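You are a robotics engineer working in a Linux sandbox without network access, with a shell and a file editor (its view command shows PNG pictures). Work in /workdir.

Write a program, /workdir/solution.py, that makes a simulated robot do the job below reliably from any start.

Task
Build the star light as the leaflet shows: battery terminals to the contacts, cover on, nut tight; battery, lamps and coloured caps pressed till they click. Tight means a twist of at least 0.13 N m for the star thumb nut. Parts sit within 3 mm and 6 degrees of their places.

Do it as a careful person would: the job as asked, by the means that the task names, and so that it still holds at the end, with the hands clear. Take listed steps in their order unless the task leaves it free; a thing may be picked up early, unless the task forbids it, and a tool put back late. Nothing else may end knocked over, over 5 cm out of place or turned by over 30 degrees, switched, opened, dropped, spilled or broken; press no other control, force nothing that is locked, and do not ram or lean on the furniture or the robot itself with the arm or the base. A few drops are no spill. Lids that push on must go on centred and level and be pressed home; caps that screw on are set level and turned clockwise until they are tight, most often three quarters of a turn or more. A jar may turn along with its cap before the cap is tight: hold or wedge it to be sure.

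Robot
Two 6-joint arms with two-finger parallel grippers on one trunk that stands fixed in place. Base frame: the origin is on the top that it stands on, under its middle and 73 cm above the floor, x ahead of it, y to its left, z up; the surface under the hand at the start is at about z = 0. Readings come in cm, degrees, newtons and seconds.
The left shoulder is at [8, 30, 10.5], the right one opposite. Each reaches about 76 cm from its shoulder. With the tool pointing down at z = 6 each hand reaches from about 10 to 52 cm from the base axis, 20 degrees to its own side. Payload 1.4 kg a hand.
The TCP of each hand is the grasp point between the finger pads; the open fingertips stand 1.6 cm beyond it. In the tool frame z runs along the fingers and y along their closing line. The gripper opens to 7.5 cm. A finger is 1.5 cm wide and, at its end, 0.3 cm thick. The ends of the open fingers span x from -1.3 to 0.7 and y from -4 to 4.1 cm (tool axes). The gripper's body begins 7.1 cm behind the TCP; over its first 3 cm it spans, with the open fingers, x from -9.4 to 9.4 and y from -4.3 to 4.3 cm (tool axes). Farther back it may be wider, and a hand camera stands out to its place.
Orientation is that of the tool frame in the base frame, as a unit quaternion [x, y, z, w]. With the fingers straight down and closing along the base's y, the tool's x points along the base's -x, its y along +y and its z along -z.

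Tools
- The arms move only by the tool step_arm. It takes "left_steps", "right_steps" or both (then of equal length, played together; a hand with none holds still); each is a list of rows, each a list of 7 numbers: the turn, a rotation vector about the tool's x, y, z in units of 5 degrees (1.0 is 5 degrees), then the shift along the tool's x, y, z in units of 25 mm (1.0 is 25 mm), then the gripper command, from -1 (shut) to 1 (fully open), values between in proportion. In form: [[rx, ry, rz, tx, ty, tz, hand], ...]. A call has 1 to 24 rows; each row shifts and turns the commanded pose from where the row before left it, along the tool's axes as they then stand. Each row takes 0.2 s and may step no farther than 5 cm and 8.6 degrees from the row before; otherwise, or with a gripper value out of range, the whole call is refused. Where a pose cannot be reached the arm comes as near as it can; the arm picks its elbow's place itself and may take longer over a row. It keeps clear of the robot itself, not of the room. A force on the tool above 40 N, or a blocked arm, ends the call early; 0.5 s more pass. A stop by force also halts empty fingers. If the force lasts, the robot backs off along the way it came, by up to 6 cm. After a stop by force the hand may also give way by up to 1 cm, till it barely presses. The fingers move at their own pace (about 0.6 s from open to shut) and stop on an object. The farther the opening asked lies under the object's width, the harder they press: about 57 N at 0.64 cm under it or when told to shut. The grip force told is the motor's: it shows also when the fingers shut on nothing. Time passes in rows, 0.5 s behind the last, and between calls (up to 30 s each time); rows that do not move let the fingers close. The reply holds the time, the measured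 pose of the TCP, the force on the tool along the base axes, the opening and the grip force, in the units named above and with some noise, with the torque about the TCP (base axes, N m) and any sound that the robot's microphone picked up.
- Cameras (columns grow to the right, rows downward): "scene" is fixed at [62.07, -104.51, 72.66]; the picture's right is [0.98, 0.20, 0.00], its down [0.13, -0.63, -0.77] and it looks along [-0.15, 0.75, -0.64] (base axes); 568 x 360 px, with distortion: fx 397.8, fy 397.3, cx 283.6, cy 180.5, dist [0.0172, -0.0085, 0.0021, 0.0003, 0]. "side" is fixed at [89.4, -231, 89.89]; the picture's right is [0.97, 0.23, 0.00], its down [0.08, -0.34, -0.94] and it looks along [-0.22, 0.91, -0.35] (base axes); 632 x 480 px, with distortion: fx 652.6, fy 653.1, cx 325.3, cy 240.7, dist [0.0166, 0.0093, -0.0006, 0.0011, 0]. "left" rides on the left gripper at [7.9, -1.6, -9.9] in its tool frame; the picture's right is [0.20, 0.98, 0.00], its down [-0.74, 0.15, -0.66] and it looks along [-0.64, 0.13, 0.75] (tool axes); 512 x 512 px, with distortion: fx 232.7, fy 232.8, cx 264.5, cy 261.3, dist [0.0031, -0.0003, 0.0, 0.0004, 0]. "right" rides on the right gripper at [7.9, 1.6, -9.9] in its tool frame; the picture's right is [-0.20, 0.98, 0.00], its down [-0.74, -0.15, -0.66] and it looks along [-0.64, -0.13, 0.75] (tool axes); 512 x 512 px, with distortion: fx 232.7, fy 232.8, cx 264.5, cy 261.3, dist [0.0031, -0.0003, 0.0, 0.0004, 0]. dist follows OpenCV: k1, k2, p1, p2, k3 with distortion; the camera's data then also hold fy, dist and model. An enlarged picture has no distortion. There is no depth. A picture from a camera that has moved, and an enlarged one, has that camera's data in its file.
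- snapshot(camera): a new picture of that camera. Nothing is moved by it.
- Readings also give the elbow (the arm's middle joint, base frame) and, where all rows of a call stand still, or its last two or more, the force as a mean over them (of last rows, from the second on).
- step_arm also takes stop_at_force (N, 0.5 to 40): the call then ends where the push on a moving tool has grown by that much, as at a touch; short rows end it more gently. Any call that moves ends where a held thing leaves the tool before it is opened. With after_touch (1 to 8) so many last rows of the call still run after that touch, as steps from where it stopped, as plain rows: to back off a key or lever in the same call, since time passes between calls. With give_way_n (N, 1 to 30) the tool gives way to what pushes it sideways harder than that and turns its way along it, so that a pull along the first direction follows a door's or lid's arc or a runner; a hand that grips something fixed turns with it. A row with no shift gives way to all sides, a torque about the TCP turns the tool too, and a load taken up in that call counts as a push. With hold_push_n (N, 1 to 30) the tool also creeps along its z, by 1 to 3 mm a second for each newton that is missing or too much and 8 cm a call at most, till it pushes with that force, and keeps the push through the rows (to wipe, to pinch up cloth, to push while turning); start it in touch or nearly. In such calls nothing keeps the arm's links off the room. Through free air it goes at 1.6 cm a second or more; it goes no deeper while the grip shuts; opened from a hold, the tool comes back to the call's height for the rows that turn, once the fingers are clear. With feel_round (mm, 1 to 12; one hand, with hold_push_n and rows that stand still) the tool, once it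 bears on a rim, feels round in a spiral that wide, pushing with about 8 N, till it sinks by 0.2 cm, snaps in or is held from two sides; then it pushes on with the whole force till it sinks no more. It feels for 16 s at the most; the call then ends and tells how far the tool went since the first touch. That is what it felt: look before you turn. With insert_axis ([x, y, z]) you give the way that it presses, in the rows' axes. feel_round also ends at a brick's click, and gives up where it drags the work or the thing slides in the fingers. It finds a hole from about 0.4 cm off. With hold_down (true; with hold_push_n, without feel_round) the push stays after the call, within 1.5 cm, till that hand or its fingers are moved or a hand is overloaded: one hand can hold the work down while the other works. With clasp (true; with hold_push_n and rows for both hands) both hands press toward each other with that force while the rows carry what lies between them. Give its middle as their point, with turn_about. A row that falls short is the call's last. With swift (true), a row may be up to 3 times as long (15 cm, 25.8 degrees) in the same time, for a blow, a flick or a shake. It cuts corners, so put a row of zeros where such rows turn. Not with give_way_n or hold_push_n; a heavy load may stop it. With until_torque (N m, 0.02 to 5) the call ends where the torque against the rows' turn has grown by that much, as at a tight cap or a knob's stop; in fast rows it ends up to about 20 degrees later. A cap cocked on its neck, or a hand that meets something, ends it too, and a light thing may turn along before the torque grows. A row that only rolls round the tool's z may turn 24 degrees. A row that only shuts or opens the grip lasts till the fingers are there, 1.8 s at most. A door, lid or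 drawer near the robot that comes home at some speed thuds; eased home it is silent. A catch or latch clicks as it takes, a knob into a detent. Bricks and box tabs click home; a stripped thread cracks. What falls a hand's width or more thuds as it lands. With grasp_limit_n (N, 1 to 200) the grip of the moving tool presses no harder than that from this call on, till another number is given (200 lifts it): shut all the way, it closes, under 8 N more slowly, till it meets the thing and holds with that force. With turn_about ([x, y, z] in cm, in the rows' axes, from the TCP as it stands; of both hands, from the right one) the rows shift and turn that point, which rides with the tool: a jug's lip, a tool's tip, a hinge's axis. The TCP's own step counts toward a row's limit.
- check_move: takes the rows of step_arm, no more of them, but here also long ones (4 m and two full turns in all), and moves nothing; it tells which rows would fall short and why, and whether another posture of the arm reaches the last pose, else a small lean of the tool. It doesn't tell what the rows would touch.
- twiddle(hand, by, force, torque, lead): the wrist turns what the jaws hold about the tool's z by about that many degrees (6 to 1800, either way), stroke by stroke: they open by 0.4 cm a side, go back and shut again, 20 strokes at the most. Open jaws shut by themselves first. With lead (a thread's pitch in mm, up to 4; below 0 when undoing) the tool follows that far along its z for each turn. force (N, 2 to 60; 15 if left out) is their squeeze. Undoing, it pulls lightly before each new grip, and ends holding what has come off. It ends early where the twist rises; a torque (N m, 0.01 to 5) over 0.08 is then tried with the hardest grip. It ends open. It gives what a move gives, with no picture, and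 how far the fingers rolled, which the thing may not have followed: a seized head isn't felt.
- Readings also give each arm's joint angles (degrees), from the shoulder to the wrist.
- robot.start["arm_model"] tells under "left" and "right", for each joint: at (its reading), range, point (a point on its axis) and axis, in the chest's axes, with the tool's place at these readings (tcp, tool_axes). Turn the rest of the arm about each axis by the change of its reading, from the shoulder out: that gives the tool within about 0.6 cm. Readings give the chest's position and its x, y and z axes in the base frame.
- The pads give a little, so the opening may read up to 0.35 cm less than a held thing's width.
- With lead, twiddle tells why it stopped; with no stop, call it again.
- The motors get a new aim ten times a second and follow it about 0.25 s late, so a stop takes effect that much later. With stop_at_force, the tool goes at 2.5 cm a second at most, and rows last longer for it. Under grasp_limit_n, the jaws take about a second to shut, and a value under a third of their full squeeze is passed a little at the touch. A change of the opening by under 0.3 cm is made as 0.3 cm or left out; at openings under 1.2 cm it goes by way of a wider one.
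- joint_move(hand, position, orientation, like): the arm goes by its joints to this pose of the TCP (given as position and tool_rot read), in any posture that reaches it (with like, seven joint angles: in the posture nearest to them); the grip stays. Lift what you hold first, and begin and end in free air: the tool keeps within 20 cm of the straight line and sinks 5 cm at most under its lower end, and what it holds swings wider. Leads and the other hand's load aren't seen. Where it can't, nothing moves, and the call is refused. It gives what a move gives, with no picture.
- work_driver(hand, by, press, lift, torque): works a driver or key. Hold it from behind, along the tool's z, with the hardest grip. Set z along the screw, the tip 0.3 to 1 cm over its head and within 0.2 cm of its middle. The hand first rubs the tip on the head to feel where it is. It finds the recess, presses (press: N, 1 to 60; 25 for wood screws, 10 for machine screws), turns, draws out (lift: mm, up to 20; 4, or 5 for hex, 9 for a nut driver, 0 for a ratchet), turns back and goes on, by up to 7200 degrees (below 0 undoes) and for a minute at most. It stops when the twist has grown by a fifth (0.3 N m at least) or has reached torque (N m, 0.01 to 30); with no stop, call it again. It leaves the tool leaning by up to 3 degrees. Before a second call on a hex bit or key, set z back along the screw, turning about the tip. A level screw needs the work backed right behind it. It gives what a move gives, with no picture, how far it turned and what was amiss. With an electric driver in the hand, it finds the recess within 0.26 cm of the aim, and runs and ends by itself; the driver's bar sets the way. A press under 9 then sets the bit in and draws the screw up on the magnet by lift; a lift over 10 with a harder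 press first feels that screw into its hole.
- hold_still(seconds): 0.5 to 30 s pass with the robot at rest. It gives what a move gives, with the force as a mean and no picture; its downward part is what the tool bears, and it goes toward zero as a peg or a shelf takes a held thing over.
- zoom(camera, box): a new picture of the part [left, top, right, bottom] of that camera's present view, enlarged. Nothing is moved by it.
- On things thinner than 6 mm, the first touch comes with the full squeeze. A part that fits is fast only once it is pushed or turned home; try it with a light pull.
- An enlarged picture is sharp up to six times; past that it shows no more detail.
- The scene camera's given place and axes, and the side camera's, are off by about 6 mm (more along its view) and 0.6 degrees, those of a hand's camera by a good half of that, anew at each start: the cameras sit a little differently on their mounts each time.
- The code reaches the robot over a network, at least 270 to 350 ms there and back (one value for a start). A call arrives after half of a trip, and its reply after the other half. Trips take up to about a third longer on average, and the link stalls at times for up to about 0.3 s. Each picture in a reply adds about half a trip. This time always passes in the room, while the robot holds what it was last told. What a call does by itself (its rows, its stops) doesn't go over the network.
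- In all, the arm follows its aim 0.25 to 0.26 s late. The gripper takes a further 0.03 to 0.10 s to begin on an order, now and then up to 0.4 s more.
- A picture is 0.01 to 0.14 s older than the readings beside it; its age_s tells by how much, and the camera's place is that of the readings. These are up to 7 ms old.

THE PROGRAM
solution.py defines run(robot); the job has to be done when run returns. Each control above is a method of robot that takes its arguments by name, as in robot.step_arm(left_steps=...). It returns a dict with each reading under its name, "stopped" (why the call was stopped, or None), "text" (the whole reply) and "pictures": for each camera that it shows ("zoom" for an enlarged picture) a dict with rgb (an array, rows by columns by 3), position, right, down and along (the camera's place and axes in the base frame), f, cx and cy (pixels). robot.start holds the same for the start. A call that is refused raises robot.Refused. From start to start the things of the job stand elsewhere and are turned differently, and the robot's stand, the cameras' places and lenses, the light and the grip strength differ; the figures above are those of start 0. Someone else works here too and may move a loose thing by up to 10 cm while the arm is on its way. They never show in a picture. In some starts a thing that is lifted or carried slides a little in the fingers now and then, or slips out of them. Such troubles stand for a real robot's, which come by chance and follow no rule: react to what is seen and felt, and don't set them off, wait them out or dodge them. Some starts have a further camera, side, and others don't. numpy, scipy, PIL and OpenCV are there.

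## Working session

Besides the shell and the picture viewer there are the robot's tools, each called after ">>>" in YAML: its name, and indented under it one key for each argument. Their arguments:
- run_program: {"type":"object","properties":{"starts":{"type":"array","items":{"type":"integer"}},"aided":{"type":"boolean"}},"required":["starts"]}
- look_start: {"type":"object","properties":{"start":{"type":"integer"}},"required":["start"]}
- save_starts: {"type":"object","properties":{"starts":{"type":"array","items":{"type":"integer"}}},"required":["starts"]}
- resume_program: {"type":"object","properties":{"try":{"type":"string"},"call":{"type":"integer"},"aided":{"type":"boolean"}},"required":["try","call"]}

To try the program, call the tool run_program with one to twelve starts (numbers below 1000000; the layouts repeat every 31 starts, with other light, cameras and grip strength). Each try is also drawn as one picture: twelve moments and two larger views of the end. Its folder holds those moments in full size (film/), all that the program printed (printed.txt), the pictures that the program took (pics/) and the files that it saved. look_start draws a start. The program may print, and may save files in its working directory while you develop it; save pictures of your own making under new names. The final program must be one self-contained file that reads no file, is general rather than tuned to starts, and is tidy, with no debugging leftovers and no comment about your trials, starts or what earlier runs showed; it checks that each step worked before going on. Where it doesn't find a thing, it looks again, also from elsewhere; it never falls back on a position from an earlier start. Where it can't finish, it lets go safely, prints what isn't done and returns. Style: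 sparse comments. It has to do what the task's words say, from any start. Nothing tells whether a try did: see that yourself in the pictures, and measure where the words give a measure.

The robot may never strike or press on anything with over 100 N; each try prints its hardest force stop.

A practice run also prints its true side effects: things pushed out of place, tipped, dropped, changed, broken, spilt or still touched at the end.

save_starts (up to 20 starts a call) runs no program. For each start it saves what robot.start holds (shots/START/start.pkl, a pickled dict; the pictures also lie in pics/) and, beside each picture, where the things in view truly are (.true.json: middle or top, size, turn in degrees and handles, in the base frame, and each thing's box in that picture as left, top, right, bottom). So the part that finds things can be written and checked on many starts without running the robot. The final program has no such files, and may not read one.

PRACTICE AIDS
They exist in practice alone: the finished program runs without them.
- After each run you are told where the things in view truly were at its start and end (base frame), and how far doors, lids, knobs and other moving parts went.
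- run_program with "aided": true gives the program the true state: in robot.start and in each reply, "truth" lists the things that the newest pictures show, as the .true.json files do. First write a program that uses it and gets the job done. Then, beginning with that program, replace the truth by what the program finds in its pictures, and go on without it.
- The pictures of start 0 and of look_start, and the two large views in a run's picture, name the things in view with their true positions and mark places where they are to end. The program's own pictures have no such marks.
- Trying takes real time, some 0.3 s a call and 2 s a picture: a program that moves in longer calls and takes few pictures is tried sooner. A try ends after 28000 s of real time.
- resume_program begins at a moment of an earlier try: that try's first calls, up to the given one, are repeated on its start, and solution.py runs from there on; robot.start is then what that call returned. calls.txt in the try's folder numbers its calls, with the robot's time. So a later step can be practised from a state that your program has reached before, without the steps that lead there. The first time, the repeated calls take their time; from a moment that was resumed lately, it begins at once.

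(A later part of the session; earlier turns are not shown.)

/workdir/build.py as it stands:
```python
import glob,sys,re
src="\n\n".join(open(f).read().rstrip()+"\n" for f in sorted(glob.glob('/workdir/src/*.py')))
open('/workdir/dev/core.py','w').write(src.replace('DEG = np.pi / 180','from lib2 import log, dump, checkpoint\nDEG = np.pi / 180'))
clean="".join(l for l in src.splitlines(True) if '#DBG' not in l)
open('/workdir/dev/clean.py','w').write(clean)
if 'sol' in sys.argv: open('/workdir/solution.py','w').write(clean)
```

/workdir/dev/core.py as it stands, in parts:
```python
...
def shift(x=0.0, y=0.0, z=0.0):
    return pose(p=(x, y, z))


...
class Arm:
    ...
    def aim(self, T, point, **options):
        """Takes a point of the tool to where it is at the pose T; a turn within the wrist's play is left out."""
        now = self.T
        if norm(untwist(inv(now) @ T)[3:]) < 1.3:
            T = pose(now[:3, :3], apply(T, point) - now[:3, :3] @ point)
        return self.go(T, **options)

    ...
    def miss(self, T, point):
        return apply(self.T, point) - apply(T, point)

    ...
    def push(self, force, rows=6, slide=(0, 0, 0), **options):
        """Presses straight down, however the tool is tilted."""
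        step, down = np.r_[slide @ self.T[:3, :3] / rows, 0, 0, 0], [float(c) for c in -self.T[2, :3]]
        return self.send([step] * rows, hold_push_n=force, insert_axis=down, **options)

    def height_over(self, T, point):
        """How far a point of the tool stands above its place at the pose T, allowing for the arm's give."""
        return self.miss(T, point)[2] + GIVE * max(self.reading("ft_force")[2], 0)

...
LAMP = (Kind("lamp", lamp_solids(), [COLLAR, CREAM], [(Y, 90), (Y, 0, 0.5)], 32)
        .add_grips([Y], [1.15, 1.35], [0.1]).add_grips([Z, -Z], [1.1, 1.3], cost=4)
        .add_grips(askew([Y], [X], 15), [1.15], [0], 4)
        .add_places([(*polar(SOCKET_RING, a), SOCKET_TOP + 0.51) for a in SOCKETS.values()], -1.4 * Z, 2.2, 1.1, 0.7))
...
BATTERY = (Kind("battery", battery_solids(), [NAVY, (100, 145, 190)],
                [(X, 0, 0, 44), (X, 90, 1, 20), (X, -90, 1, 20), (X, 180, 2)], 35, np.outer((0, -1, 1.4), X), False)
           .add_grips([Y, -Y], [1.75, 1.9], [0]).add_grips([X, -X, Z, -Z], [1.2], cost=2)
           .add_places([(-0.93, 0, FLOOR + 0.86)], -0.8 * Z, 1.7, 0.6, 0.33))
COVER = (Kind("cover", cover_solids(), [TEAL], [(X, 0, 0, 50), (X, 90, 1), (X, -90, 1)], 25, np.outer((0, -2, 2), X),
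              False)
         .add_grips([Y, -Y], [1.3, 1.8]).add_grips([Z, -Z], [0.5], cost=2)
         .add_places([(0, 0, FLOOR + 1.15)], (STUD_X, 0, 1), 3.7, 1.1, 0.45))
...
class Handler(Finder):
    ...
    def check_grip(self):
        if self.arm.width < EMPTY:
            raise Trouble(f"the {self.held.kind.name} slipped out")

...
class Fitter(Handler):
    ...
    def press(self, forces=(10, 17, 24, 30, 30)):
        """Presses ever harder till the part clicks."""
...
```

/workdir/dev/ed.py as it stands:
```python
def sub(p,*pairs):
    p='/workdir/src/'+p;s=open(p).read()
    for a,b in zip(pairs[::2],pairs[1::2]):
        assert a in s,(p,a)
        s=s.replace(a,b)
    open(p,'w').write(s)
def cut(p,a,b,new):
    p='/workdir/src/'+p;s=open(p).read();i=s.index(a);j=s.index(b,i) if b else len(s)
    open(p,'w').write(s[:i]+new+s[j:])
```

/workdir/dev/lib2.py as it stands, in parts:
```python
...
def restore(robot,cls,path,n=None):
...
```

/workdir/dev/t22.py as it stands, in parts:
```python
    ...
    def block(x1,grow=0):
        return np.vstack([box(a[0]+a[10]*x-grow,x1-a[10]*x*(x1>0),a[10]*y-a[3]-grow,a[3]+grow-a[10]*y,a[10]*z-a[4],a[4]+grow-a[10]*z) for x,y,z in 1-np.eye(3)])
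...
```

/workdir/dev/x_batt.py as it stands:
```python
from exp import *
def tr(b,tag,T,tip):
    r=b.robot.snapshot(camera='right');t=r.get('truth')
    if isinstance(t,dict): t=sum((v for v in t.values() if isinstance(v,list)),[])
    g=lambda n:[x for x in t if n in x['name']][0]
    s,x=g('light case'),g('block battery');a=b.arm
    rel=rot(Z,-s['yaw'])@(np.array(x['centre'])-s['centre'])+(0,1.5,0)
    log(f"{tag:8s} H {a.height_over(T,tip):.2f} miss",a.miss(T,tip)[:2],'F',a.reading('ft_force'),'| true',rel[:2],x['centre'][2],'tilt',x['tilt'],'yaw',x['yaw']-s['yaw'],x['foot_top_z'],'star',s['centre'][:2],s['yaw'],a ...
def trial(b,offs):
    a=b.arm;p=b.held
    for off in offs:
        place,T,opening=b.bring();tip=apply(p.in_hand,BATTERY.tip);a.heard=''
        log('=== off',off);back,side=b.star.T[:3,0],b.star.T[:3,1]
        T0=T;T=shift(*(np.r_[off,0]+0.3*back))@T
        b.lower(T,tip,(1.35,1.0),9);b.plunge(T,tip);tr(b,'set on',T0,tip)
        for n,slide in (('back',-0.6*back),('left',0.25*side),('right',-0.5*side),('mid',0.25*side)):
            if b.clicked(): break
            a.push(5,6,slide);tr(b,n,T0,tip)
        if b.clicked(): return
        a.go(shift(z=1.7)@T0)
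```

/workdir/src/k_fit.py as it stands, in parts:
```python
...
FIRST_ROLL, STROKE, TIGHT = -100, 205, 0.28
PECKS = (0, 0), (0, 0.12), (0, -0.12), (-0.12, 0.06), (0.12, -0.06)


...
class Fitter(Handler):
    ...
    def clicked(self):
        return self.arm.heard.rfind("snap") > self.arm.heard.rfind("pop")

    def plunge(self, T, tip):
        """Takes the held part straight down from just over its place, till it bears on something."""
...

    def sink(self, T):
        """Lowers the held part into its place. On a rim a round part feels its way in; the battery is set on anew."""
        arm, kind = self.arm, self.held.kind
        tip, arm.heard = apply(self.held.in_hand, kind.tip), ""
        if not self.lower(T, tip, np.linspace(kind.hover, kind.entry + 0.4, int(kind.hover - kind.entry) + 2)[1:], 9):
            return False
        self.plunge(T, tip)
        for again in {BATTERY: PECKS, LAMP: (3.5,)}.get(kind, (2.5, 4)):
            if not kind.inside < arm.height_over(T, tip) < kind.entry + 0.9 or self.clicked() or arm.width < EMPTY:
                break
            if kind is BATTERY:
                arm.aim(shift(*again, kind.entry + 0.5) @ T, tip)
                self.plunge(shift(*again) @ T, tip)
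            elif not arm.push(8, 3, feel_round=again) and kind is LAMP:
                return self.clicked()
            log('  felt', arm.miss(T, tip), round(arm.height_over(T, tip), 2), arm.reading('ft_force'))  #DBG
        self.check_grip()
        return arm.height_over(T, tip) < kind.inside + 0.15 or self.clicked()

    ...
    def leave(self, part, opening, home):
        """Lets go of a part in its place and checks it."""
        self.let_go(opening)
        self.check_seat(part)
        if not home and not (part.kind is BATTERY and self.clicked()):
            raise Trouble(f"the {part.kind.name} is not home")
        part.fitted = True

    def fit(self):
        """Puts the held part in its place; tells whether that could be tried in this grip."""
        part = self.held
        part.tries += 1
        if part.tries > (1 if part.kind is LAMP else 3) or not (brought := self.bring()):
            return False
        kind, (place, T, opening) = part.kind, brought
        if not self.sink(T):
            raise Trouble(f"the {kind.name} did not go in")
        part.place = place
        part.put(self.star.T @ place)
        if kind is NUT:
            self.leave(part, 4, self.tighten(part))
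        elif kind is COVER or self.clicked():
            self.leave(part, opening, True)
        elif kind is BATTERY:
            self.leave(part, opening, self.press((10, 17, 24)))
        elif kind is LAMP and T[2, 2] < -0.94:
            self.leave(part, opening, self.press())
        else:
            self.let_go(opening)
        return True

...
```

```bash
cd /workdir; cat L; ls runs/041_start51; cut -c1-220 runs/041_start51/printed.txt | head -50; cut -c1-220 runs/041_start51/log.txt | grep -v "lower\|  dip \|CHECKP\|fingers" | head -80; sed -n 85,125p src/f_parts.py
```

```text
#!/bin/bash
# L run_start [from-pattern]
f=/workdir/runs/$1/log.txt
sed -n "/${2:-CHECKPOINT surveyed}/,\$p" $f | sed 's/np.float64//g; s/  */ /g' | cut -c1-${3:-220}
calls.pkl
calls.txt
d0084_hand.jpg
d0084_hand.pkl
d0086_sight.jpg
d0086_sight.pkl
d0105_hand.jpg
d0105_hand.pkl
d0107_sight.jpg
d0107_sight.pkl
d0126_hand.jpg
d0126_hand.pkl
d0128_sight.jpg
d0128_sight.pkl
d0150_hand.jpg
d0150_hand.pkl
d0152_sight.jpg
d0152_sight.pkl
d0173_hand.jpg
d0173_hand.pkl
d0175_sight.jpg
d0175_sight.pkl
film
film.png
log.txt
pics
printed.txt
solution.py
[80 185s] bring battery [0.41] [ 0.01  0.   -1.  ]
[84 193s] in hand battery 0.62 0.57 [ 0.27 -0.03  0.03 -0.08 -0.24 -0.13] at [ 0.13 -0.03  1.97]
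[86 193s] sight 0.76 768 [-0.03  0.18 -0.1   0.13 -0.01  0.12]
[86 193s] === off (0, 0)
[91 201s]   dipped [-0.02 -0.1   0.01] 0.01 [-5.9 -1.7 -0.6]
[92 204s]   sunk [-0.1  -0.08 -0.16] 0.02 [ 0.6 -0.5  6.7]
[93 204s] set on   H 0.02 miss [ 0.2  -0.08] F [ 0.6 -0.5  6.7] | true [-0.92 -0.13] 3.5 tilt 0 yaw -1.0 [2.6, 4.3] star [43.6, -17.2] -45.0 
[95 206s] back     H 0.08 miss [ 0.04 -0.  ] F [ 4.9 -1.4  7. ] | true [-0.99 -0.06] 3.5 tilt 0 yaw -1.0 [2.6, 4.3] star [43.6, -17.2] -45.0 
[97 209s] left     H -0.03 miss [0.02 0.07] F [-3.6 -3.   5.6] | true [-0.99 -0.06] 3.5 tilt 0 yaw -1.0 [2.6, 4.3] star [43.6, -17.2] -45.0 
[99 211s] right    H 0.06 miss [ 0.04 -0.03] F [ 6.3 -0.4  6.8] | true [-0.99 -0.06] 3.5 tilt 0 yaw -1.0 [2.6, 4.3] star [43.6, -17.2] -45.0 
[101 214s] mid      H -0.02 miss [0.01 0.  ] F [-2.1 -2.6  5.3] | true [-0.99 -0.06] 3.5 tilt 0 yaw -1.0 [2.6, 4.3] star [43.6, -17.2] -45.0 
[102 216s] bring battery [0.01] [ 0.01  0.   -1.  ]
[105 219s] in hand battery 0.66 0.59 [-0.01 -0.01  0.03 -0.17  0.97 -0.23] at [ 0.11 -0.04  1.98]
[107 219s] sight 0.79 774 [-0.01  0.09 -0.07  0.03  0.13  0.07]
[107 219s] === off (0, 0.25)
[112 228s]   dipped [-0.05 -0.03  0.27] 0.34 [-5.7 -1.2  2.6]
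[113 230s]   sunk [-0.15  0.01  0.21] 0.38 [-3.8 -1.   6.1]
[114 230s] set on   H 0.38 miss [0.15 0.26] F [-3.8 -1.   6.1] | true [-0.85  0.23] 3.9 tilt 1 yaw 0.0 [3.0, 4.8] star [43.6, -17.2] -45.0 
[116 233s] back     H 0.42 miss [-0.02  0.27] F [ 5.  -1.3  5.7] | true [-0.92  0.16] 3.9 tilt 1 yaw 0.0 [3.0, 4.7] star [43.6, -17.2] -45.0 
[118 235s] left     H 0.35 miss [-0.08  0.4 ] F [-2.3 -4.6  6.8] | true [-0.99  0.23] 3.9 tilt 1 yaw 0.0 [3.0, 4.8] star [43.6, -17.2] -45.0 
[120 238s] right    H 0.43 miss [-0.08  0.28] F [ 5.3 -0.1  5.8] | true [-0.99  0.23] 3.9 tilt 1 yaw 0.0 [3.0, 4.7] star [43.6, -17.2] -45.0 
[122 240s] mid      H 0.37 miss [-0.1   0.33] F [-0.8 -1.6  7.6] | true [-0.99  0.23] 3.9 tilt 1 yaw 0.0 [3.0, 4.7] star [43.6, -17.2] -45.0 
[123 242s] bring battery [0.01] [ 0.03  0.   -1.  ]
[126 245s] in hand battery 0.66 0.58 [ 0.01 -0.    0.01 -0.12 -0.59 -0.16] at [ 0.1  -0.04  2.  ]
[128 245s] sight 0.76 765 [ 0.04  0.06 -0.06  0.06  0.12 -0.06]
[128 245s] === off (0, -0.25)
[136 258s]   dipped [-0.05 -0.13  0.2 ] 0.2 [-6.  -1.8 -1.5]
[137 260s]   sunk [-0.03 -0.11  0.15] 0.24 [-3.5 -0.3  3. ]
[138 260s] set on   H 0.24 miss [ 0.27 -0.36] F [-3.5 -0.3  3. ] | true [-0.78 -0.41] 3.8 tilt 2 yaw -1.0 [2.9, 4.7] star [43.6, -17.2] -45.0 
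[140 263s] back     H 0.36 miss [ 0.03 -0.29] F [ 5.2 -0.4  6.1] | true [-0.78 -0.41] 3.8 tilt 2 yaw 0.0 [2.9, 4.7] star [43.6, -17.2] -45.0 
[142 265s] left     H 0.23 miss [-0.03 -0.22] F [-4.  -3.2  4. ] | true [-0.92 -0.41] 3.8 tilt 2 yaw 0.0 [2.9, 4.7] star [43.6, -17.2] -45.0 
[144 268s] right    H 0.32 miss [ 0.03 -0.31] F [5.6 1.1 5.5] | true [-0.92 -0.41] 3.8 tilt 2 yaw 0.0 [2.9, 4.7] star [43.6, -17.2] -45.0 
[146 271s] mid      H 0.24 miss [-0.03 -0.26] F [-2.3 -1.6  3.7] | true [-0.92 -0.41] 3.8 tilt 2 yaw 0.0 [2.9, 4.7] star [43.6, -17.2] -45.0 
[147 273s] bring battery [0.01] [ 0.02  0.   -1.  ]
[150 275s] in hand battery 0.67 0.61 [-0.   -0.    0.01 -0.02  0.19 -0.32] at [ 0.1  -0.05  2.  ]
[152 275s] sight 0.75 781 [-0.05  0.11 -0.06  0.06  0.14 -0.06]
[152 275s] === off (0.2, 0)
[159 286s]   dipped [-0.06  0.01  0.28] 0.31 [-5.8 -0.5  1.1]
[160 288s]   sunk [-0.18  0.03  0.2 ] 0.26 [-5.1 -1.3  2.3]
[161 288s] set on   H 0.26 miss [0.32 0.03] F [-5.1 -1.3  2.3] | true [-0.71 -0.06] 3.9 tilt 3 yaw -1.0 [2.9, 4.8] star [43.6, -17.2] -45.0 
[163 291s] back     H 0.34 miss [0.19 0.04] F [ 5.7 -0.9  6. ] | true [-0.71 -0.06] 3.8 tilt 4 yaw 0.0 [2.7, 4.8] star [43.6, -17.2] -45.0 
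[165 294s] left     H 0.09 miss [-0.04  0.09] F [ 1.7 -0.9  6.7] | true [-0.99 -0.06] 3.6 tilt 4 yaw 0.0 [2.5, 4.6] star [43.6, -17.2] -45.0 
[167 296s] right    H 0.09 miss [-0.02  0.01] F [5.6 0.1 5.1] | true [-0.99 -0.06] 3.5 tilt 3 yaw 0.0 [2.5, 4.6] star [43.6, -17.2] -45.0 
[169 299s] mid      H 0.03 miss [-0.03  0.05] F [-0.8 -2.8  6.1] | true [-0.99 -0.06] 3.5 tilt 3 yaw 0.0 [2.5, 4.5] star [43.6, -17.2] -45.0 
[170 301s] bring battery [0.03] [ 0.02  0.   -1.  ]
[173 303s] in hand battery 0.62 0.56 [ 0.02  0.02 -0.02 -0.08 -2.2  -0.02] at [ 0.1  -0.03  1.99]
[175 303s] sight 0.75 774 [-0.1   0.12 -0.06  0.01  0.19  0.02]
[175 303s] === off (-0.1, 0.15)
[184 318s]   dipped [-0.07 -0.13  0.28] 0.33 [ 0.9 -0.1  1.6]
[185 320s]   sunk [-0.09 -0.08 -0.21] -0.1 [-4.5 -1.5  4.1]
[186 320s] set on   H -0.10 miss [0.11 0.07] F [-4.5 -1.5  4.1] | true [-0.99 -0.06] 3.5 tilt 1 yaw -1.0 [2.6, 4.4] star [43.6, -17.2] -45.0 
[188 323s] back     H 0.06 miss [-0.04  0.06] F [ 5.8 -2.   6.1] | true [-0.99 -0.06] 3.5 tilt 1 yaw -1.0 [2.6, 4.4] star [43.6, -17.2] -45.0 
[190 326s] left     H -0.03 miss [-0.04  0.13] F [-2.5 -4.3  5.8] | true [-0.92  0.02] 3.5 tilt 2 yaw -1.0 [2.6, 4.4] star [43.5, -17.2] -45.0 
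[192 328s] right    H 0.05 miss [-0.04  0.05] F [4.8 0.1 7.1] | true [-0.92  0.02] 3.5 tilt 1 yaw -1.0 [2.6, 4.4] star [43.5, -17.2] -45.0 
[194 331s] mid      H -0.09 miss [-0.05  0.07] F [-3.8 -3.7  2.3] | true [-0.92  0.02] 3.5 tilt 1 yaw -1.0 [2.6, 4.4] star [43.5, -17.2] -45.0 


LAMP = (Kind("lamp", lamp_solids(), [COLLAR, CREAM], [(Y, 90), (Y, 0, 0.5)], 32)
        .add_grips([Y], [1.15, 1.35], [0.1]).add_grips([Z, -Z], [1.1, 1.3], cost=4)
        .add_grips(askew([Y], [X], 15), [1.15], [0], 4)
        .add_places([(*polar(SOCKET_RING, a), SOCKET_TOP + 0.51) for a in SOCKETS.values()], -1.4 * Z, 2.2, 1.1, 0.7))
NUT = (Kind("nut", nut_solids(), [BRASS, (245, 230, 125), (140, 100, 30)], [(Y, 0, 0, 40), (Y, 90, 1)], 25)
       .add_grips([Y], [1.15, 1.4]).add_grips([Z, -Z], [0.8], cost=3)
       .add_places([(STUD_X, 0, FLOOR + 3.0)], -0.7 * Z, 2.1, 1.0, 0.7))
BATTERY = (Kind("battery", battery_solids(), [NAVY, (100, 145, 190)],
                [(X, 0, 0, 44), (X, 90, 1, 20), (X, -90, 1, 20), (X, 180, 2)], 35, np.outer((0, -1, 1.4), X), False)
           .add_grips([Y, -Y], [1.75, 1.9], [0]).add_grips([X, -X, Z, -Z], [1.2], cost=2)
           .add_places([(-0.93, 0, FLOOR + 0.86)], -0.8 * Z, 1.7, 0.6, 0.33))
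COVER = (Kind("cover", cover_solids(), [TEAL], [(X, 0, 0, 50), (X, 90, 1), (X, -90, 1)], 25, np.outer((0, -2, 2), X),
              False)
         .add_grips([Y, -Y], [1.3, 1.8]).add_grips([Z, -Z], [0.5], cost=2)
         .add_places([(0, 0, FLOOR + 1.15)], (STUD_X, 0, 1), 3.7, 1.1, 0.45))
CAPS = {name: Kind(f"{name} cap", cap_solids(colour), [colour], [(Y, 90, 0, 30), (Y, 0), (Y, 180, 1)], 20,
                   np.outer((-0.4, 0.7, -1.2, -1.9), Z))
        .add_grips([Y], [0.5, 1.1], [0.1, -0.7, -1.4]).add_grips([Z, -Z], [-0.4], cost=5)
        .add_grips(askew([Y], [X], 15), [0.7], [-0.4], 4)
        .add_places([(*polar(SOCKET_RING, SOCKETS[name]), FLOOR + 2.26)], -2.2 * Z, 3.8, 1.3, 0.8)
        for name, colour in CAP_COLOURS.items()}


class Part:
    def __init__(self, kind):
        self.kind, self.body, self.in_hand, self.last_seen = kind, None, None, None
        self.place, self.fitted, self.searched = None, False, False
        self.failures, self.tries, self.times_laid, self.times_drawn, self.bad_grips = 0, 0, 0, 0, []

    def put(self, T):
        flip = rot(X, 180 * (self.kind is NUT and T[2, 2] < 0))
        self.body, self.last_seen, self.searched = self.kind.shape.at(T @ pose(flip)), T[:3, 3], False


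def terrain(ground, xy, radius):
    """The usual height under a disc, and the way downhill if there is a step in it."""
    a = np.arange(40) * 2.4
    around = radius * np.sqrt(np.arange(40) / 39)[:, None] * np.c_[np.cos(a), np.sin(a)]
    heights = lookup(ground, xy + around)
```

```bash
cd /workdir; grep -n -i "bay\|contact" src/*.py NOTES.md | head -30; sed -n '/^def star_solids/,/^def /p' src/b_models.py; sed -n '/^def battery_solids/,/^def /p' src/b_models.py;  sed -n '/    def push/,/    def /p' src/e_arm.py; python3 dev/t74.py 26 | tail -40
```

```text
def star_solids():
    rim = [polar(7.93 if k % 2 else 15.85, 90 + 36 * k) for k in range(10)]
    solids = []
    for k, a in enumerate(rim):
        b = rim[k - 1]
        n = 0.145 * unit((b - a)[::-1] * (1, -1))
        solids.append(Solid([(*(e + s * n), z) for e in (a, b) for s in (1, -1) for z in (0.97, WALL_TOP)], GOLD))
        if k % 2 == 0:
            kite = (a, b, rim[k + 1], (0, 0))
            solids.append(Solid([(*e, z) for e in kite for z in (BOARD_TOP, FLOOR)], WHITE, False))
    for angle in SOCKETS.values():
        ring = [(1.55, FLOOR), (1.55, SOCKET_TOP - 0.17), (1.38, SOCKET_TOP)]
        solids.append(Solid(lathe(ring, polar(SOCKET_RING, angle)), GREY))
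    for piece in ((-3.7, 1.82, 1.365, 1.61), (-3.7, 1.82, -1.61, -1.365), (1.58, 1.82, -1.61, 1.61)):
        solids.append(Solid(box(*piece, FLOOR, 2.87), BLACK))
    return solids + [
        Solid(box(-3.7, -3.4, -1.78, 1.78, FLOOR, 3.85), None, False),
        Solid(box(-1.4, 1.4, -7.32, -5.83, FLOOR, FLOOR + 0.15), BLACK),
        Solid(lathe([(0.245, FLOOR), (0.245, STUD_TOP - 0.2), (0.15, STUD_TOP)], (STUD_X, 0), 12), (165, 165, 165))]


def board_solids():
def battery_solids():
    """The terminals point along -x."""
    block = np.vstack([box(0.11 * x - 2.0, 2.39 - 0.11 * x, 0.11 * y - 1.3, 1.3 - 0.11 * y, 0.11 * z - 0.86,
                           0.86 - 0.11 * z) for x, y, z in 1 - np.eye(3)])
    band = np.minimum(block[block[:, 2] > 0] * 1.004, (-1.05, 2, 2))
    studs = [Solid(lathe([(r, -2.39), (r, -2)], (0, y), 12)[:, ::-1], METAL) for r, y in ((0.4, 0.64), (0.3, -0.645))]
    return [Solid(block, NAVY), Solid(band, BAND)] + studs


def cover_solids():
    def push(self, force, rows=6, slide=(0, 0, 0), **options):
        """Presses straight down, however the tool is tilted."""
        step, down = np.r_[slide @ self.T[:3, :3] / rows, 0, 0, 0], [float(c) for c in -self.T[2, :3]]
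        return self.send([step] * rows, hold_push_n=force, insert_axis=down, **options)

    def height_over(self, T, point):
030_start4 
     hand 0.55 x-0.07 y0.04 v0.09 p0.6 z2.53; (or 0.66 v0.37) sz-0.17 H1.08 H0.97 H0.12 SNAP P10 sits p-0.44 r0.12
033_start10 
     hand 0.63 x0. y0.01 v-0.06 p0.06 z1.57; sz-0.18 H0.9 H0.79 H0.72 H0.01 P10 P17 SNAP P24 sz-0.11 sits p0.46 r-1.45
033_start15 
     hand 0.65 x0.08 y0. v0.11 p0.12 z1.79; sz-0.16 SNAP H-0.06 sits p0.18 r-0.03
033_start17 
     hand 0.61 x0.04 y0.08 v0.1 p1.44 z1.73; sz-0.07 H0.29 P10 SNAP P17 sz-0.08 sits p0.64 r-1.5
033_start2 
     hand 0.69 x0.08 y0.02 v0.01 p0.06 z1.76; sz-0.13 H0.08 P10 SNAP P17 sz-0.03 sits p0.47 r-1.63
033_start26 
     hand 0.64 x-0.02 y-0.01 v-0.01 p-0.88 z1.66; sz-0.2 H0.45 H0.11 P10 SNAP P17 sz-0.12 sits p-0.17 r0.32
033_start29 
     hand 0.6 x-0.05 y0.03 v0.07 p1.1 z1.64; (or 0.63 v0.31) sz-0.18 H0.3 P10 SNAP P17 sz-0.1 sits p0.94 r-0.95
039_start38 
     hand 0.6 x-0.02 y0.05 v0.06 p0.39 z1.8; sz-0.18 H0.26 P10 SNAP P17 sz-0.12 sits p0.69 r-1.65
039_start44 
     !slipped out 
     hand 0.64 x0.02 y-0.04 v-0.08 p0.18 z1.57; sz-0.13 H0.52 H0.47 H0.5 H0.47 H0.49 H0.47 P10 P17 P24 sz-0.08 sits p7.08 r-2.47 !is not home sz-0.1 sits p9.28 r0.05 P10 P17 P24 P30 P30 !did not click 
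     hand 0.63 x0.14 y-0.06 v-0.07 p0.76 z1.71; sz-0.14 H0.45 H0.4 H0.38 H0.21 P10 P17 P24 sz-0.09 sits p6.85 r-2.54 !is not home sz-0.08 sits p7.44 r0.55 P10 P17 P24 P30 P30 sz-0.1 sits p15.07 r0.08 !does not sit right 
     hand 0.63 x-0.03 y-0.07 v-0.05 p0.15 z1.61; sz-0.12 H-0.1 P10 SNAP P17 sz-0.07 sits p0.49 r-3.
039_start46 
     hand 0.6 x0.05 y0.01 v0.11 p0.74 z1.9; (or 0.75 v0.35) sz-0.17 H0.08 P10 SNAP P17 sz-0.1 sits p0.09 r0.01
039_start47 
     hand 0.57 x0.03 y0.01 v0.05 p0.01 z1.77; (or 0.59 v0.16) sz-0.13 H0.11 SNAP P10 sits p-0.1 r0.4
039_start48 
     hand 0.53 x-0.02 y0.1 v0.1 p2.53 z1.54; (or 0.6 v0.54) sz-0.19 H0.43 H0.57 H0.49 H0.48 H0.48 H0.64 !did not go in 
     hand 0.54 x-0. y0.02 v-0.01 p-1.61 z1.53; (or 0.6 v0.36) sz-0.17 H0.44 H0.42 H0.43 H0.46 H0.47 H0.67 !did not go in 
     hand 0.53 x-0. y0. v0.01 p-0.38 z1.53; (or 0.58 v0.37) sz-0.16 H0.42 H0.38 H0.45 H0.65 H0.38 H0.37 P10 SNAP P17 sz-0.16 sits p1.15 r-2.04
039_start51 
     hand 0.64 x0.27 y-0.03 v0.03 p-0.28 z1.97; sz-0.1 H0.69 H0.66 H0.6 H0.59 H0.56 H0.43 P10 P17 P24 sz-0.11 sits p12.65 r-1.86 !does not sit right 
     hand 0.63 x-0.24 y-0.1 v-0.08 p0.09 z1.58; sz-0.13 H-0.14 P10 SNAP P17 sz-0.05 sits p0.48 r-3.13
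039_start58 
     hand 0.62 x-0.06 y0.03 v0.04 p-0.02 z1.64; sz-0.11 SNAP H-0.04 sits p0.63 r-3.22
041_start51 
     hand 0.62 x0.27 y-0.03 v0.03 p-0.24 z1.97; sz-0.1 H0.02 
     hand 0.66 x-0.01 y-0.01 v0.03 p0.97 z1.98; H0.38 
     hand 0.66 x0.01 y-0. v0.01 p-0.59 z2.; H0.24 
     hand 0.67 x-0. y-0. v0.01 p0.19 z2.; H0.26 
     hand 0.62 x0.02 y0.02 v-0.02 p-2.2 z1.99; H-0.1
```

```bash
cd /workdir; python3 - <<'E'
import re
s=open('dev/x_batt.py').read()
s=s.replace("('left',0.25*side),('right',-0.5*side),('mid',0.25*side)","('left',0.7*side),('right',-1.4*side),('mid',0.7*side)")
s=s.replace("def trial(b,offs):","def trial(b,offs,last=True):")
s=s.replace("        a.go(shift(z=1.7)@T0)","        if off==offs[-1]:\n            log('press',b.press((10,17,24)));tr(b,'pressed',T0,tip);return\n        a.go(shift(z=1.7)@T0)")
open('dev/x_batt.py','w').write(s)
E
cat > solution.py <<'E'
import sys; sys.path.insert(0,'/workdir/dev')
from x_batt import *
def run(robot):
    b=restore(robot,Builder,'/workdir/runs/039_start51/cp80.pkl')
    trial(b,[(0,.3),(0,-.25),(.2,.2),(0,0)])
E
```

```text
(no output)
```

>>> resume_program:
  try: "039_start51"
  call: 80
  aided: true

```text
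start 51: the program ran to its end; ended at 297 s after 86 calls; force stops 0; side effects: desk bag was pushed out of place; wk battery is still touched; picture: runs/042_start51/film.png
truly, at the start (base frame, cm): star battery cover middle [21.1, -2.7, 2.1], turned -69.0 degrees; block battery middle [21.3, 9.9, 1.5], turned -57.0 degrees; star thumb nut middle [19.9, -12.8, 1.6], turned -132.0 degrees; push-in lamp middle [14.4, -10.2, 1.7], turned -61.0 degrees; red lamp cap middle [64.4, -28.8, 2.8], turned 166.0 degrees; push-in lamp middle [26.6, 10.4, 1.7], turned -55.0 degrees; green lamp cap middle [75.0, -45.9, 1.9], turned 48.0 degrees; push-in lamp middle [29.9, -4.4, 1.7], turned 28.0 degrees; yellow lamp cap middle [72.9, -32.6, 2.8], turned -81.0 degrees; push-in lamp middle [6.4, 0.1, 0.8], turned 156.0 degrees; blue lamp cap middle [56.5, -43.3, 2.8], turned -61.0 degrees; push-in lamp middle [17.6, -7.4, 1.7], turned -22.0 degrees; pink lamp cap middle [48.5, -42.3, 2.8], turned 161.0 degrees; kraft party bag middle [43.9, 21.7, 5.9]; star light case middle [43.6, -17.2, 3.3], turned -45.0 degrees; star light kit board middle [43.3, -17.5, 1.1], turned -45.0 degrees
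truly, at the end (base frame, cm): star battery cover middle [21.1, -2.7, 2.1], turned -69.0 degrees; block battery middle [41.8, -17.7, 3.4], turned -46.0 degrees; star thumb nut middle [19.9, -12.8, 1.6], turned -132.0 degrees; push-in lamp middle [14.4, -10.2, 1.7], turned -61.0 degrees; red lamp cap middle [64.4, -28.8, 2.8], turned 166.0 degrees; push-in lamp middle [26.6, 10.4, 1.7], turned -55.0 degrees; green lamp cap middle [75.0, -45.9, 1.9], turned 48.0 degrees; push-in lamp middle [29.9, -4.4, 1.7], turned 28.0 degrees; yellow lamp cap middle [72.9, -32.6, 2.8], turned -81.0 degrees; push-in lamp middle [6.4, 0.1, 0.8], turned 156.0 degrees; blue lamp cap middle [56.5, -43.3, 2.8], turned -61.0 degrees; push-in lamp middle [17.6, -7.4, 1.7], turned -22.0 degrees; pink lamp cap middle [48.5, -42.3, 2.8], turned 161.0 degrees; star light case middle [43.6, -17.2, 3.3], turned -45.0 degrees; star light kit board middle [43.3, -17.5, 1.1], turned -45.0 degrees; kraft party bag middle [32.8, 29.0, 5.9]
```

```bash
cd /workdir; ./L 042_start51 "bring" 220 | grep -v "lower\|  dip \|CHECKP\|fingers\|in hand\|sight\|bring\|dipped\|sunk" | head -60
```

```text
[86 193s] === off (0, 0.3)
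[89 198s] dip [0.03 0.2 0. ] 0.32
[90 200s] dip [0. 0.07 0. ] 0.13
[91 201s] dip [ 0.09 -0.04 0. ] 0.06
[92 203s] dip [-0.03 -0.03 0. ] 0.02
[95 206s] set on H 0.35 miss [0.24 0.23] F [-1.7 -0.7 4.1] | true [-0.85 0.23] 3.8 tilt 0 yaw -1.0 [3.0, 4.7] star [43.6, -17.2] -45.0 
[97 209s] back H 0.44 miss [0.14 0.28] F [ 2.7 -3. 6.4] | true [-0.85 0.23] 3.8 tilt 1 yaw -1.0 [3.0, 4.7] star [43.6, -17.2] -45.0 
[99 212s] left H 0.40 miss [0. 0.45] F [-5.3 -4.3 7.6] | true [-0.99 0.37] 3.8 tilt 0 yaw -1.0 [3.0, 4.7] star [43.6, -17.2] -45.0 
[101 214s] right H 0.42 miss [0.11 0.26] F [6.1 1.2 6.9] | true [-0.92 0.3 ] 3.8 tilt 2 yaw -1.0 [2.9, 4.7] star [43.6, -17.2] -45.0 
[103 217s] mid H 0.36 miss [0.03 0.4 ] F [-2.9 -4.3 8.2] | true [-0.92 0.3 ] 3.8 tilt 2 yaw -1.0 [2.9, 4.7] star [43.6, -17.2] -45.0 
[109 222s] === off (0, -0.25)
[112 227s] dip [-0.27 -0.28 0. ] 0.39
[113 229s] dip [ 0.13 0.01 -0. ] 0.38
[114 230s] dip [ 0.04 -0.04 0. ] 0.3
[115 232s] dip [-0.03 0.02 -0. ] 0.33
[118 236s] set on H 0.38 miss [ 0.16 -0.24] F [2.9 0.1 5.6] | true [-0.64 -0.41] 3.9 tilt 0 yaw 0.0 [3.0, 4.7] star [43.6, -17.2] -45.0 
[120 238s] back H 0.45 miss [-0.04 -0.23] F [ 6.9 -1.4 6.4] | true [-0.78 -0.41] 3.9 tilt 0 yaw 0.0 [3.0, 4.7] star [43.6, -17.2] -45.0 
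[122 241s] left H 0.34 miss [-0.18 -0.05] F [-3.7 -4.3 8.2] | true [-0.92 -0.27] 3.8 tilt 1 yaw 0.0 [3.0, 4.7] star [43.6, -17.2] -45.0 
[124 243s] right H 0.44 miss [-0.04 -0.31] F [5.2 1.3 7.3] | true [-0.99 -0.34] 3.9 tilt 1 yaw 0.0 [3.0, 4.8] star [43.6, -17.2] -45.0 
[126 246s] mid H 0.37 miss [-0.18 -0.13] F [-2.4 -3.1 8.8] | true [-0.99 -0.34] 3.9 tilt 1 yaw 0.0 [3.0, 4.7] star [43.6, -17.2] -45.0 
[132 250s] === off (0.2, 0.2)
[135 256s] dip [-0.17 -0.2 0. ] 0.49
[136 258s] dip [ 0.02 -0.09 0. ] 0.45
[137 259s] dip [-0. -0.06 0. ] 0.43
[138 260s] dip [ 0.01 -0.05 0. ] 0.43
[139 261s] dip [ 0.09 0.08 -0. ] 0.46
[140 262s] dip [ 0.06 0.04 -0. ] 0.46
[144 268s] set on H 0.28 miss [0.37 0.1 ] F [-4.8 -1.5 2.9] | true [-0.57 -0.06] 3.8 tilt 1 yaw -1.0 [2.9, 4.7] star [43.6, -17.2] -45.0 
[146 270s] back H 0.34 miss [0.2 0.11] F [ 5.5 -0.4 5.6] | true [-0.57 -0.06] 3.8 tilt 2 yaw 0.0 [2.8, 4.7] star [43.6, -17.2] -45.0 
[148 273s] left H 0.18 miss [0.07 0.19] F [-4.3 -5.6 6.2] | true [-0.71 -0.06] 3.7 tilt 4 yaw 0.0 [2.7, 4.7] star [43.6, -17.2] -45.0 
[150 276s] right H 0.34 miss [ 0.22 -0.1 ] F [4.7 1.3 8.6] | true [-0.71 -0.06] 3.7 tilt 6 yaw 0.0 [2.6, 4.8] star [43.6, -17.2] -45.0 
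[152 278s] mid H 0.22 miss [0.06 0.1 ] F [-3.1 -2.3 8.4] | true [-0.71 -0.06] 3.7 tilt 5 yaw 0.0 [2.6, 4.8] star [43.6, -17.2] -45.0 
[156 283s] or 0.64 0.58 [ 0.03 -0.08 0.12 2.67 -4.96 1.22]
[158 283s] === off (0, 0)
[161 289s] dip [-0.23 -0.17 0. ] 0.55
[162 290s] dip [-0. 0.14 -0. ] 0.41
[163 292s] dip [-0.03 -0.03 0. ] 0.28
[165 296s] SOUND heard snap
[166 296s] set on H -0.12 miss [0.1 0.06] F [0.2 0.3 6.3] | true [-0.92 -0.13] 3.4 tilt 0 yaw -1.0 [2.5, 4.2] star [43.6, -17.2] -45.0 snap
```

```bash
cd /workdir; python3 - <<'E'
import sys; sys.path.insert(0,'/workdir/dev')
from ed import *
sub('k_fit.py',"PECKS = (0, 0), (0, 0.12), (0, -0.12), (-0.12, 0.06), (0.12, -0.06)\n",
"# Where the battery is set on, from its place; a little to the rear its terminals clear the contact block.\nPECKS = (0.13, 0), (0.13, 0.13), (0.13, -0.13), (0.28, 0), (0, 0), (0.13, 0)\n",
'''    def sink(self, T):
        """Lowers the held part into its place. On a rim a round part feels its way in; the battery is set on anew."""
''','''    def peck(self, T, tip):
        """Sets the battery on, at one spot after the other, till it sinks into its bay, and presses it."""
        arm = self.arm
        for n, spot in enumerate(PECKS, 1):
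            arm.aim(shift(*spot, BATTERY.entry + 0.45) @ T, tip)
            self.plunge(shift(*spot) @ T, tip)
            self.check_grip()
            if arm.height_over(T, tip) < (BATTERY.inside if n < len(PECKS) else BATTERY.entry):
                self.press((10, 17, 24))
            log('  pecked', spot, arm.miss(T, tip), round(arm.height_over(T, tip), 2))  #DBG
            if self.clicked() or arm.height_over(T, tip) < 0.1:
                return True
        return False

    def sink(self, T):
        """Lowers the held part into its place; on a rim it feels its way in."""
''',
'''        self.plunge(T, tip)
        for again in {BATTERY: PECKS, LAMP: (3.5,)}.get(kind, (2.5, 4)):
''','''        if kind is BATTERY:
            return self.peck(T, tip)
        self.plunge(T, tip)
        for width in (3.5,) if kind is LAMP else (2.5, 4):
''',
'''            if kind is BATTERY:
                arm.aim(shift(*again, kind.entry + 0.5) @ T, tip)
                self.plunge(shift(*again) @ T, tip)
            elif not arm.push(8, 3, feel_round=again) and kind is LAMP:
''','''            if not arm.push(8, 3, feel_round=width) and kind is LAMP:
''',
'''        elif kind is COVER or self.clicked():
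            self.leave(part, opening, True)
        elif kind is BATTERY:
            self.leave(part, opening, self.press((10, 17, 24)))
''','''        elif kind in (BATTERY, COVER) or self.clicked():
            self.leave(part, opening, kind is not BATTERY)
''')
E
python3 build.py; cat src/l_job.py | sed -n 1,400p
```

```text
# ---------------------------------------------------------------- the job

class Builder(Fitter):
    """Works through the leaflet's steps."""

    def too_far(self, part, grip):
        distance = norm((apply(self.arm.kit, part.body.p) - self.arm.base)[:2])
        return distance > 66 and grip.cost + 3 * part.failures > 21 and part.times_drawn < 4 + part.failures

    def easiest(self, parts):
        """The part to take up next and the grip on it; it may be one that lies in the way of these."""
        grips = [self.plan(part, self.space(part)) for part in parts]
        k = np.argmin([grip.cost + 3 * part.failures for part, grip in zip(parts, grips)])
        part = self.current = parts[k]
        log('CHOOSE', part.kind.name, np.array([grip.cost for grip in grips]))  #DBG
        if np.isfinite(grips[k].cost) or self.too_far(part, grips[k]):
            return part, grips[k]
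        alone = self.plan(part, Space(self.ground, [other.body for other in self.parts if other.fitted]))
        for other in self.loose() if np.isfinite(alone.cost) else []:
            rooms = Space(0 * self.ground, [other.body]).hand_rooms(alone.T, alone.width, 1.0, 0.4)
            if other is not part and min(rooms) < 0.1 and np.isfinite((grip := self.plan(other, self.space(other))).cost):
                return other, grip
        part.body = None
        raise Trouble(f"no grip on the {part.kind.name}")

    def advance(self, todo):
        """Does the next thing that one of these parts needs."""
        if self.held:
            if self.held not in todo or not self.fit():
                self.set_down()
        elif lost := [part for part in self.missing() if not part.searched]:
            self.survey(lambda: all(part.body for part in lost), 5)
            for part in lost:
                part.searched = not part.body
        elif placed := [part for part in todo if part.place is not None]:
            self.current = placed[0]
            self.make_fast(placed[0])
        elif seen := [part for part in todo if part.body]:
            part, grip = self.easiest(seen)
            if self.too_far(part, grip):
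                self.draw_nearer(part)
            elif not self.pick(part, grip) or part not in todo:
                self.set_down()
        else:
            self.survey(lambda: any(part.body for part in todo))
            if not any(part.body for part in todo):
                self.empty_spots.clear()
                raise Trouble(f"the {todo[0].kind.name} was not found")

    def recover(self):
        """Gets the hand free after a step went wrong."""
        arm, part = self.arm, self.held
        arm.send(np.zeros((4, 6)))
        if part and (arm.width < EMPTY or part.place is not None):
            if part.place is None:
                part.last_seen = apply(arm.T, PADS)
            self.held = None
        if not self.held and arm.opening == 0 and arm.width > EMPTY:
            arm.set_opening(min(arm.width + 1, FULL_OPEN))
        if (height := apply(arm.T, TIPS)[2]) < 9:
            self.lift(min(10 - height, 4.5))

    def complete(self, group):
        troubles = 0
        for _ in range(12 * len(group) + 12):
            todo = [part for part in group if not part.fitted]
            if not todo:
                return
            self.current = self.held or todo[0]
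            try:
                self.advance(todo)
                checkpoint(self, [p.kind.name for p in self.parts if p.fitted][-1:])  #DBG
            except (Trouble, ValueError) as trouble:
                log('TROUBLE', trouble); print('trouble:', trouble if isinstance(trouble, Trouble) else __import__('traceback').format_exc())  #DBG
                troubles += 1
                self.current.failures += 1
                self.recover()
                if troubles > 5 + 2 * len(group):
                    raise
        raise Trouble(f"the {self.current.kind.name} could not be brought to its place")

    def build(self):
        self.park_other_arm()
        self.calibrate()
        self.survey(lambda: not self.missing())
        checkpoint(self, 'surveyed')  #DBG
        self.assemble()

    def assemble(self):
        for kinds in ([BATTERY], [COVER], [NUT], [LAMP], CAPS.values()):
            self.complete([part for part in self.parts if part.kind in kinds])

    def withdraw(self):
        """Lays down what is still held and takes the hand clear of the work."""
        arm = self.arm
        for _ in range(3 if len(self.perches) else 0):
            try:
                if self.held:
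                    self.set_down()
                return self.travel(arm.tool(self.perches[effort(self.perches, arm.q).argmin()]))
            except Trouble:
                self.recover()
        if self.held:
            arm.go(shift(z=-arm.T[2, 3]) @ arm.T, stop_at_force=8)
            self.let_go(arm.width + 1)


def run(robot):
    builder = Builder(robot)
    robot.bench = builder  #DBG
    try:
        builder.build()
    except (Trouble, ValueError) as trouble:
        print(f"Stopped: {trouble}.")
    finally:
        builder.withdraw()
    left = [part.kind.name for part in builder.parts if not part.fitted]
    print(f"Not fitted: {', '.join(left)}." if left else "The star light is built.")
```

```bash
cd /workdir; cat dev/wrap_begin.py; echo ---; cat dev/wrap_full.py; cp dev/wrap_begin.py solution.py
```

```text
import sys; sys.path.insert(0,'/workdir/dev')
from exp import *
def run(robot):
    b=begin(robot,Builder)
    print('kit',b.arm.kit[:2,3].round(1),'first',b.calibration.first[:2,3].round(1),'missing',[p.kind.name for p in b.missing()])
    print([(p.kind.name[:3],*map(float,apply(pose(rot(Z,-45),b.arm.kit[:3,3]),p.body.p).round(0)[:2])) for p in b.parts if p.body and p.kind is LAMP])
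---
import sys; sys.path.insert(0,'/workdir/dev')
from exp import *
import core
def run(robot):
    core.run(Rec(robot))
```

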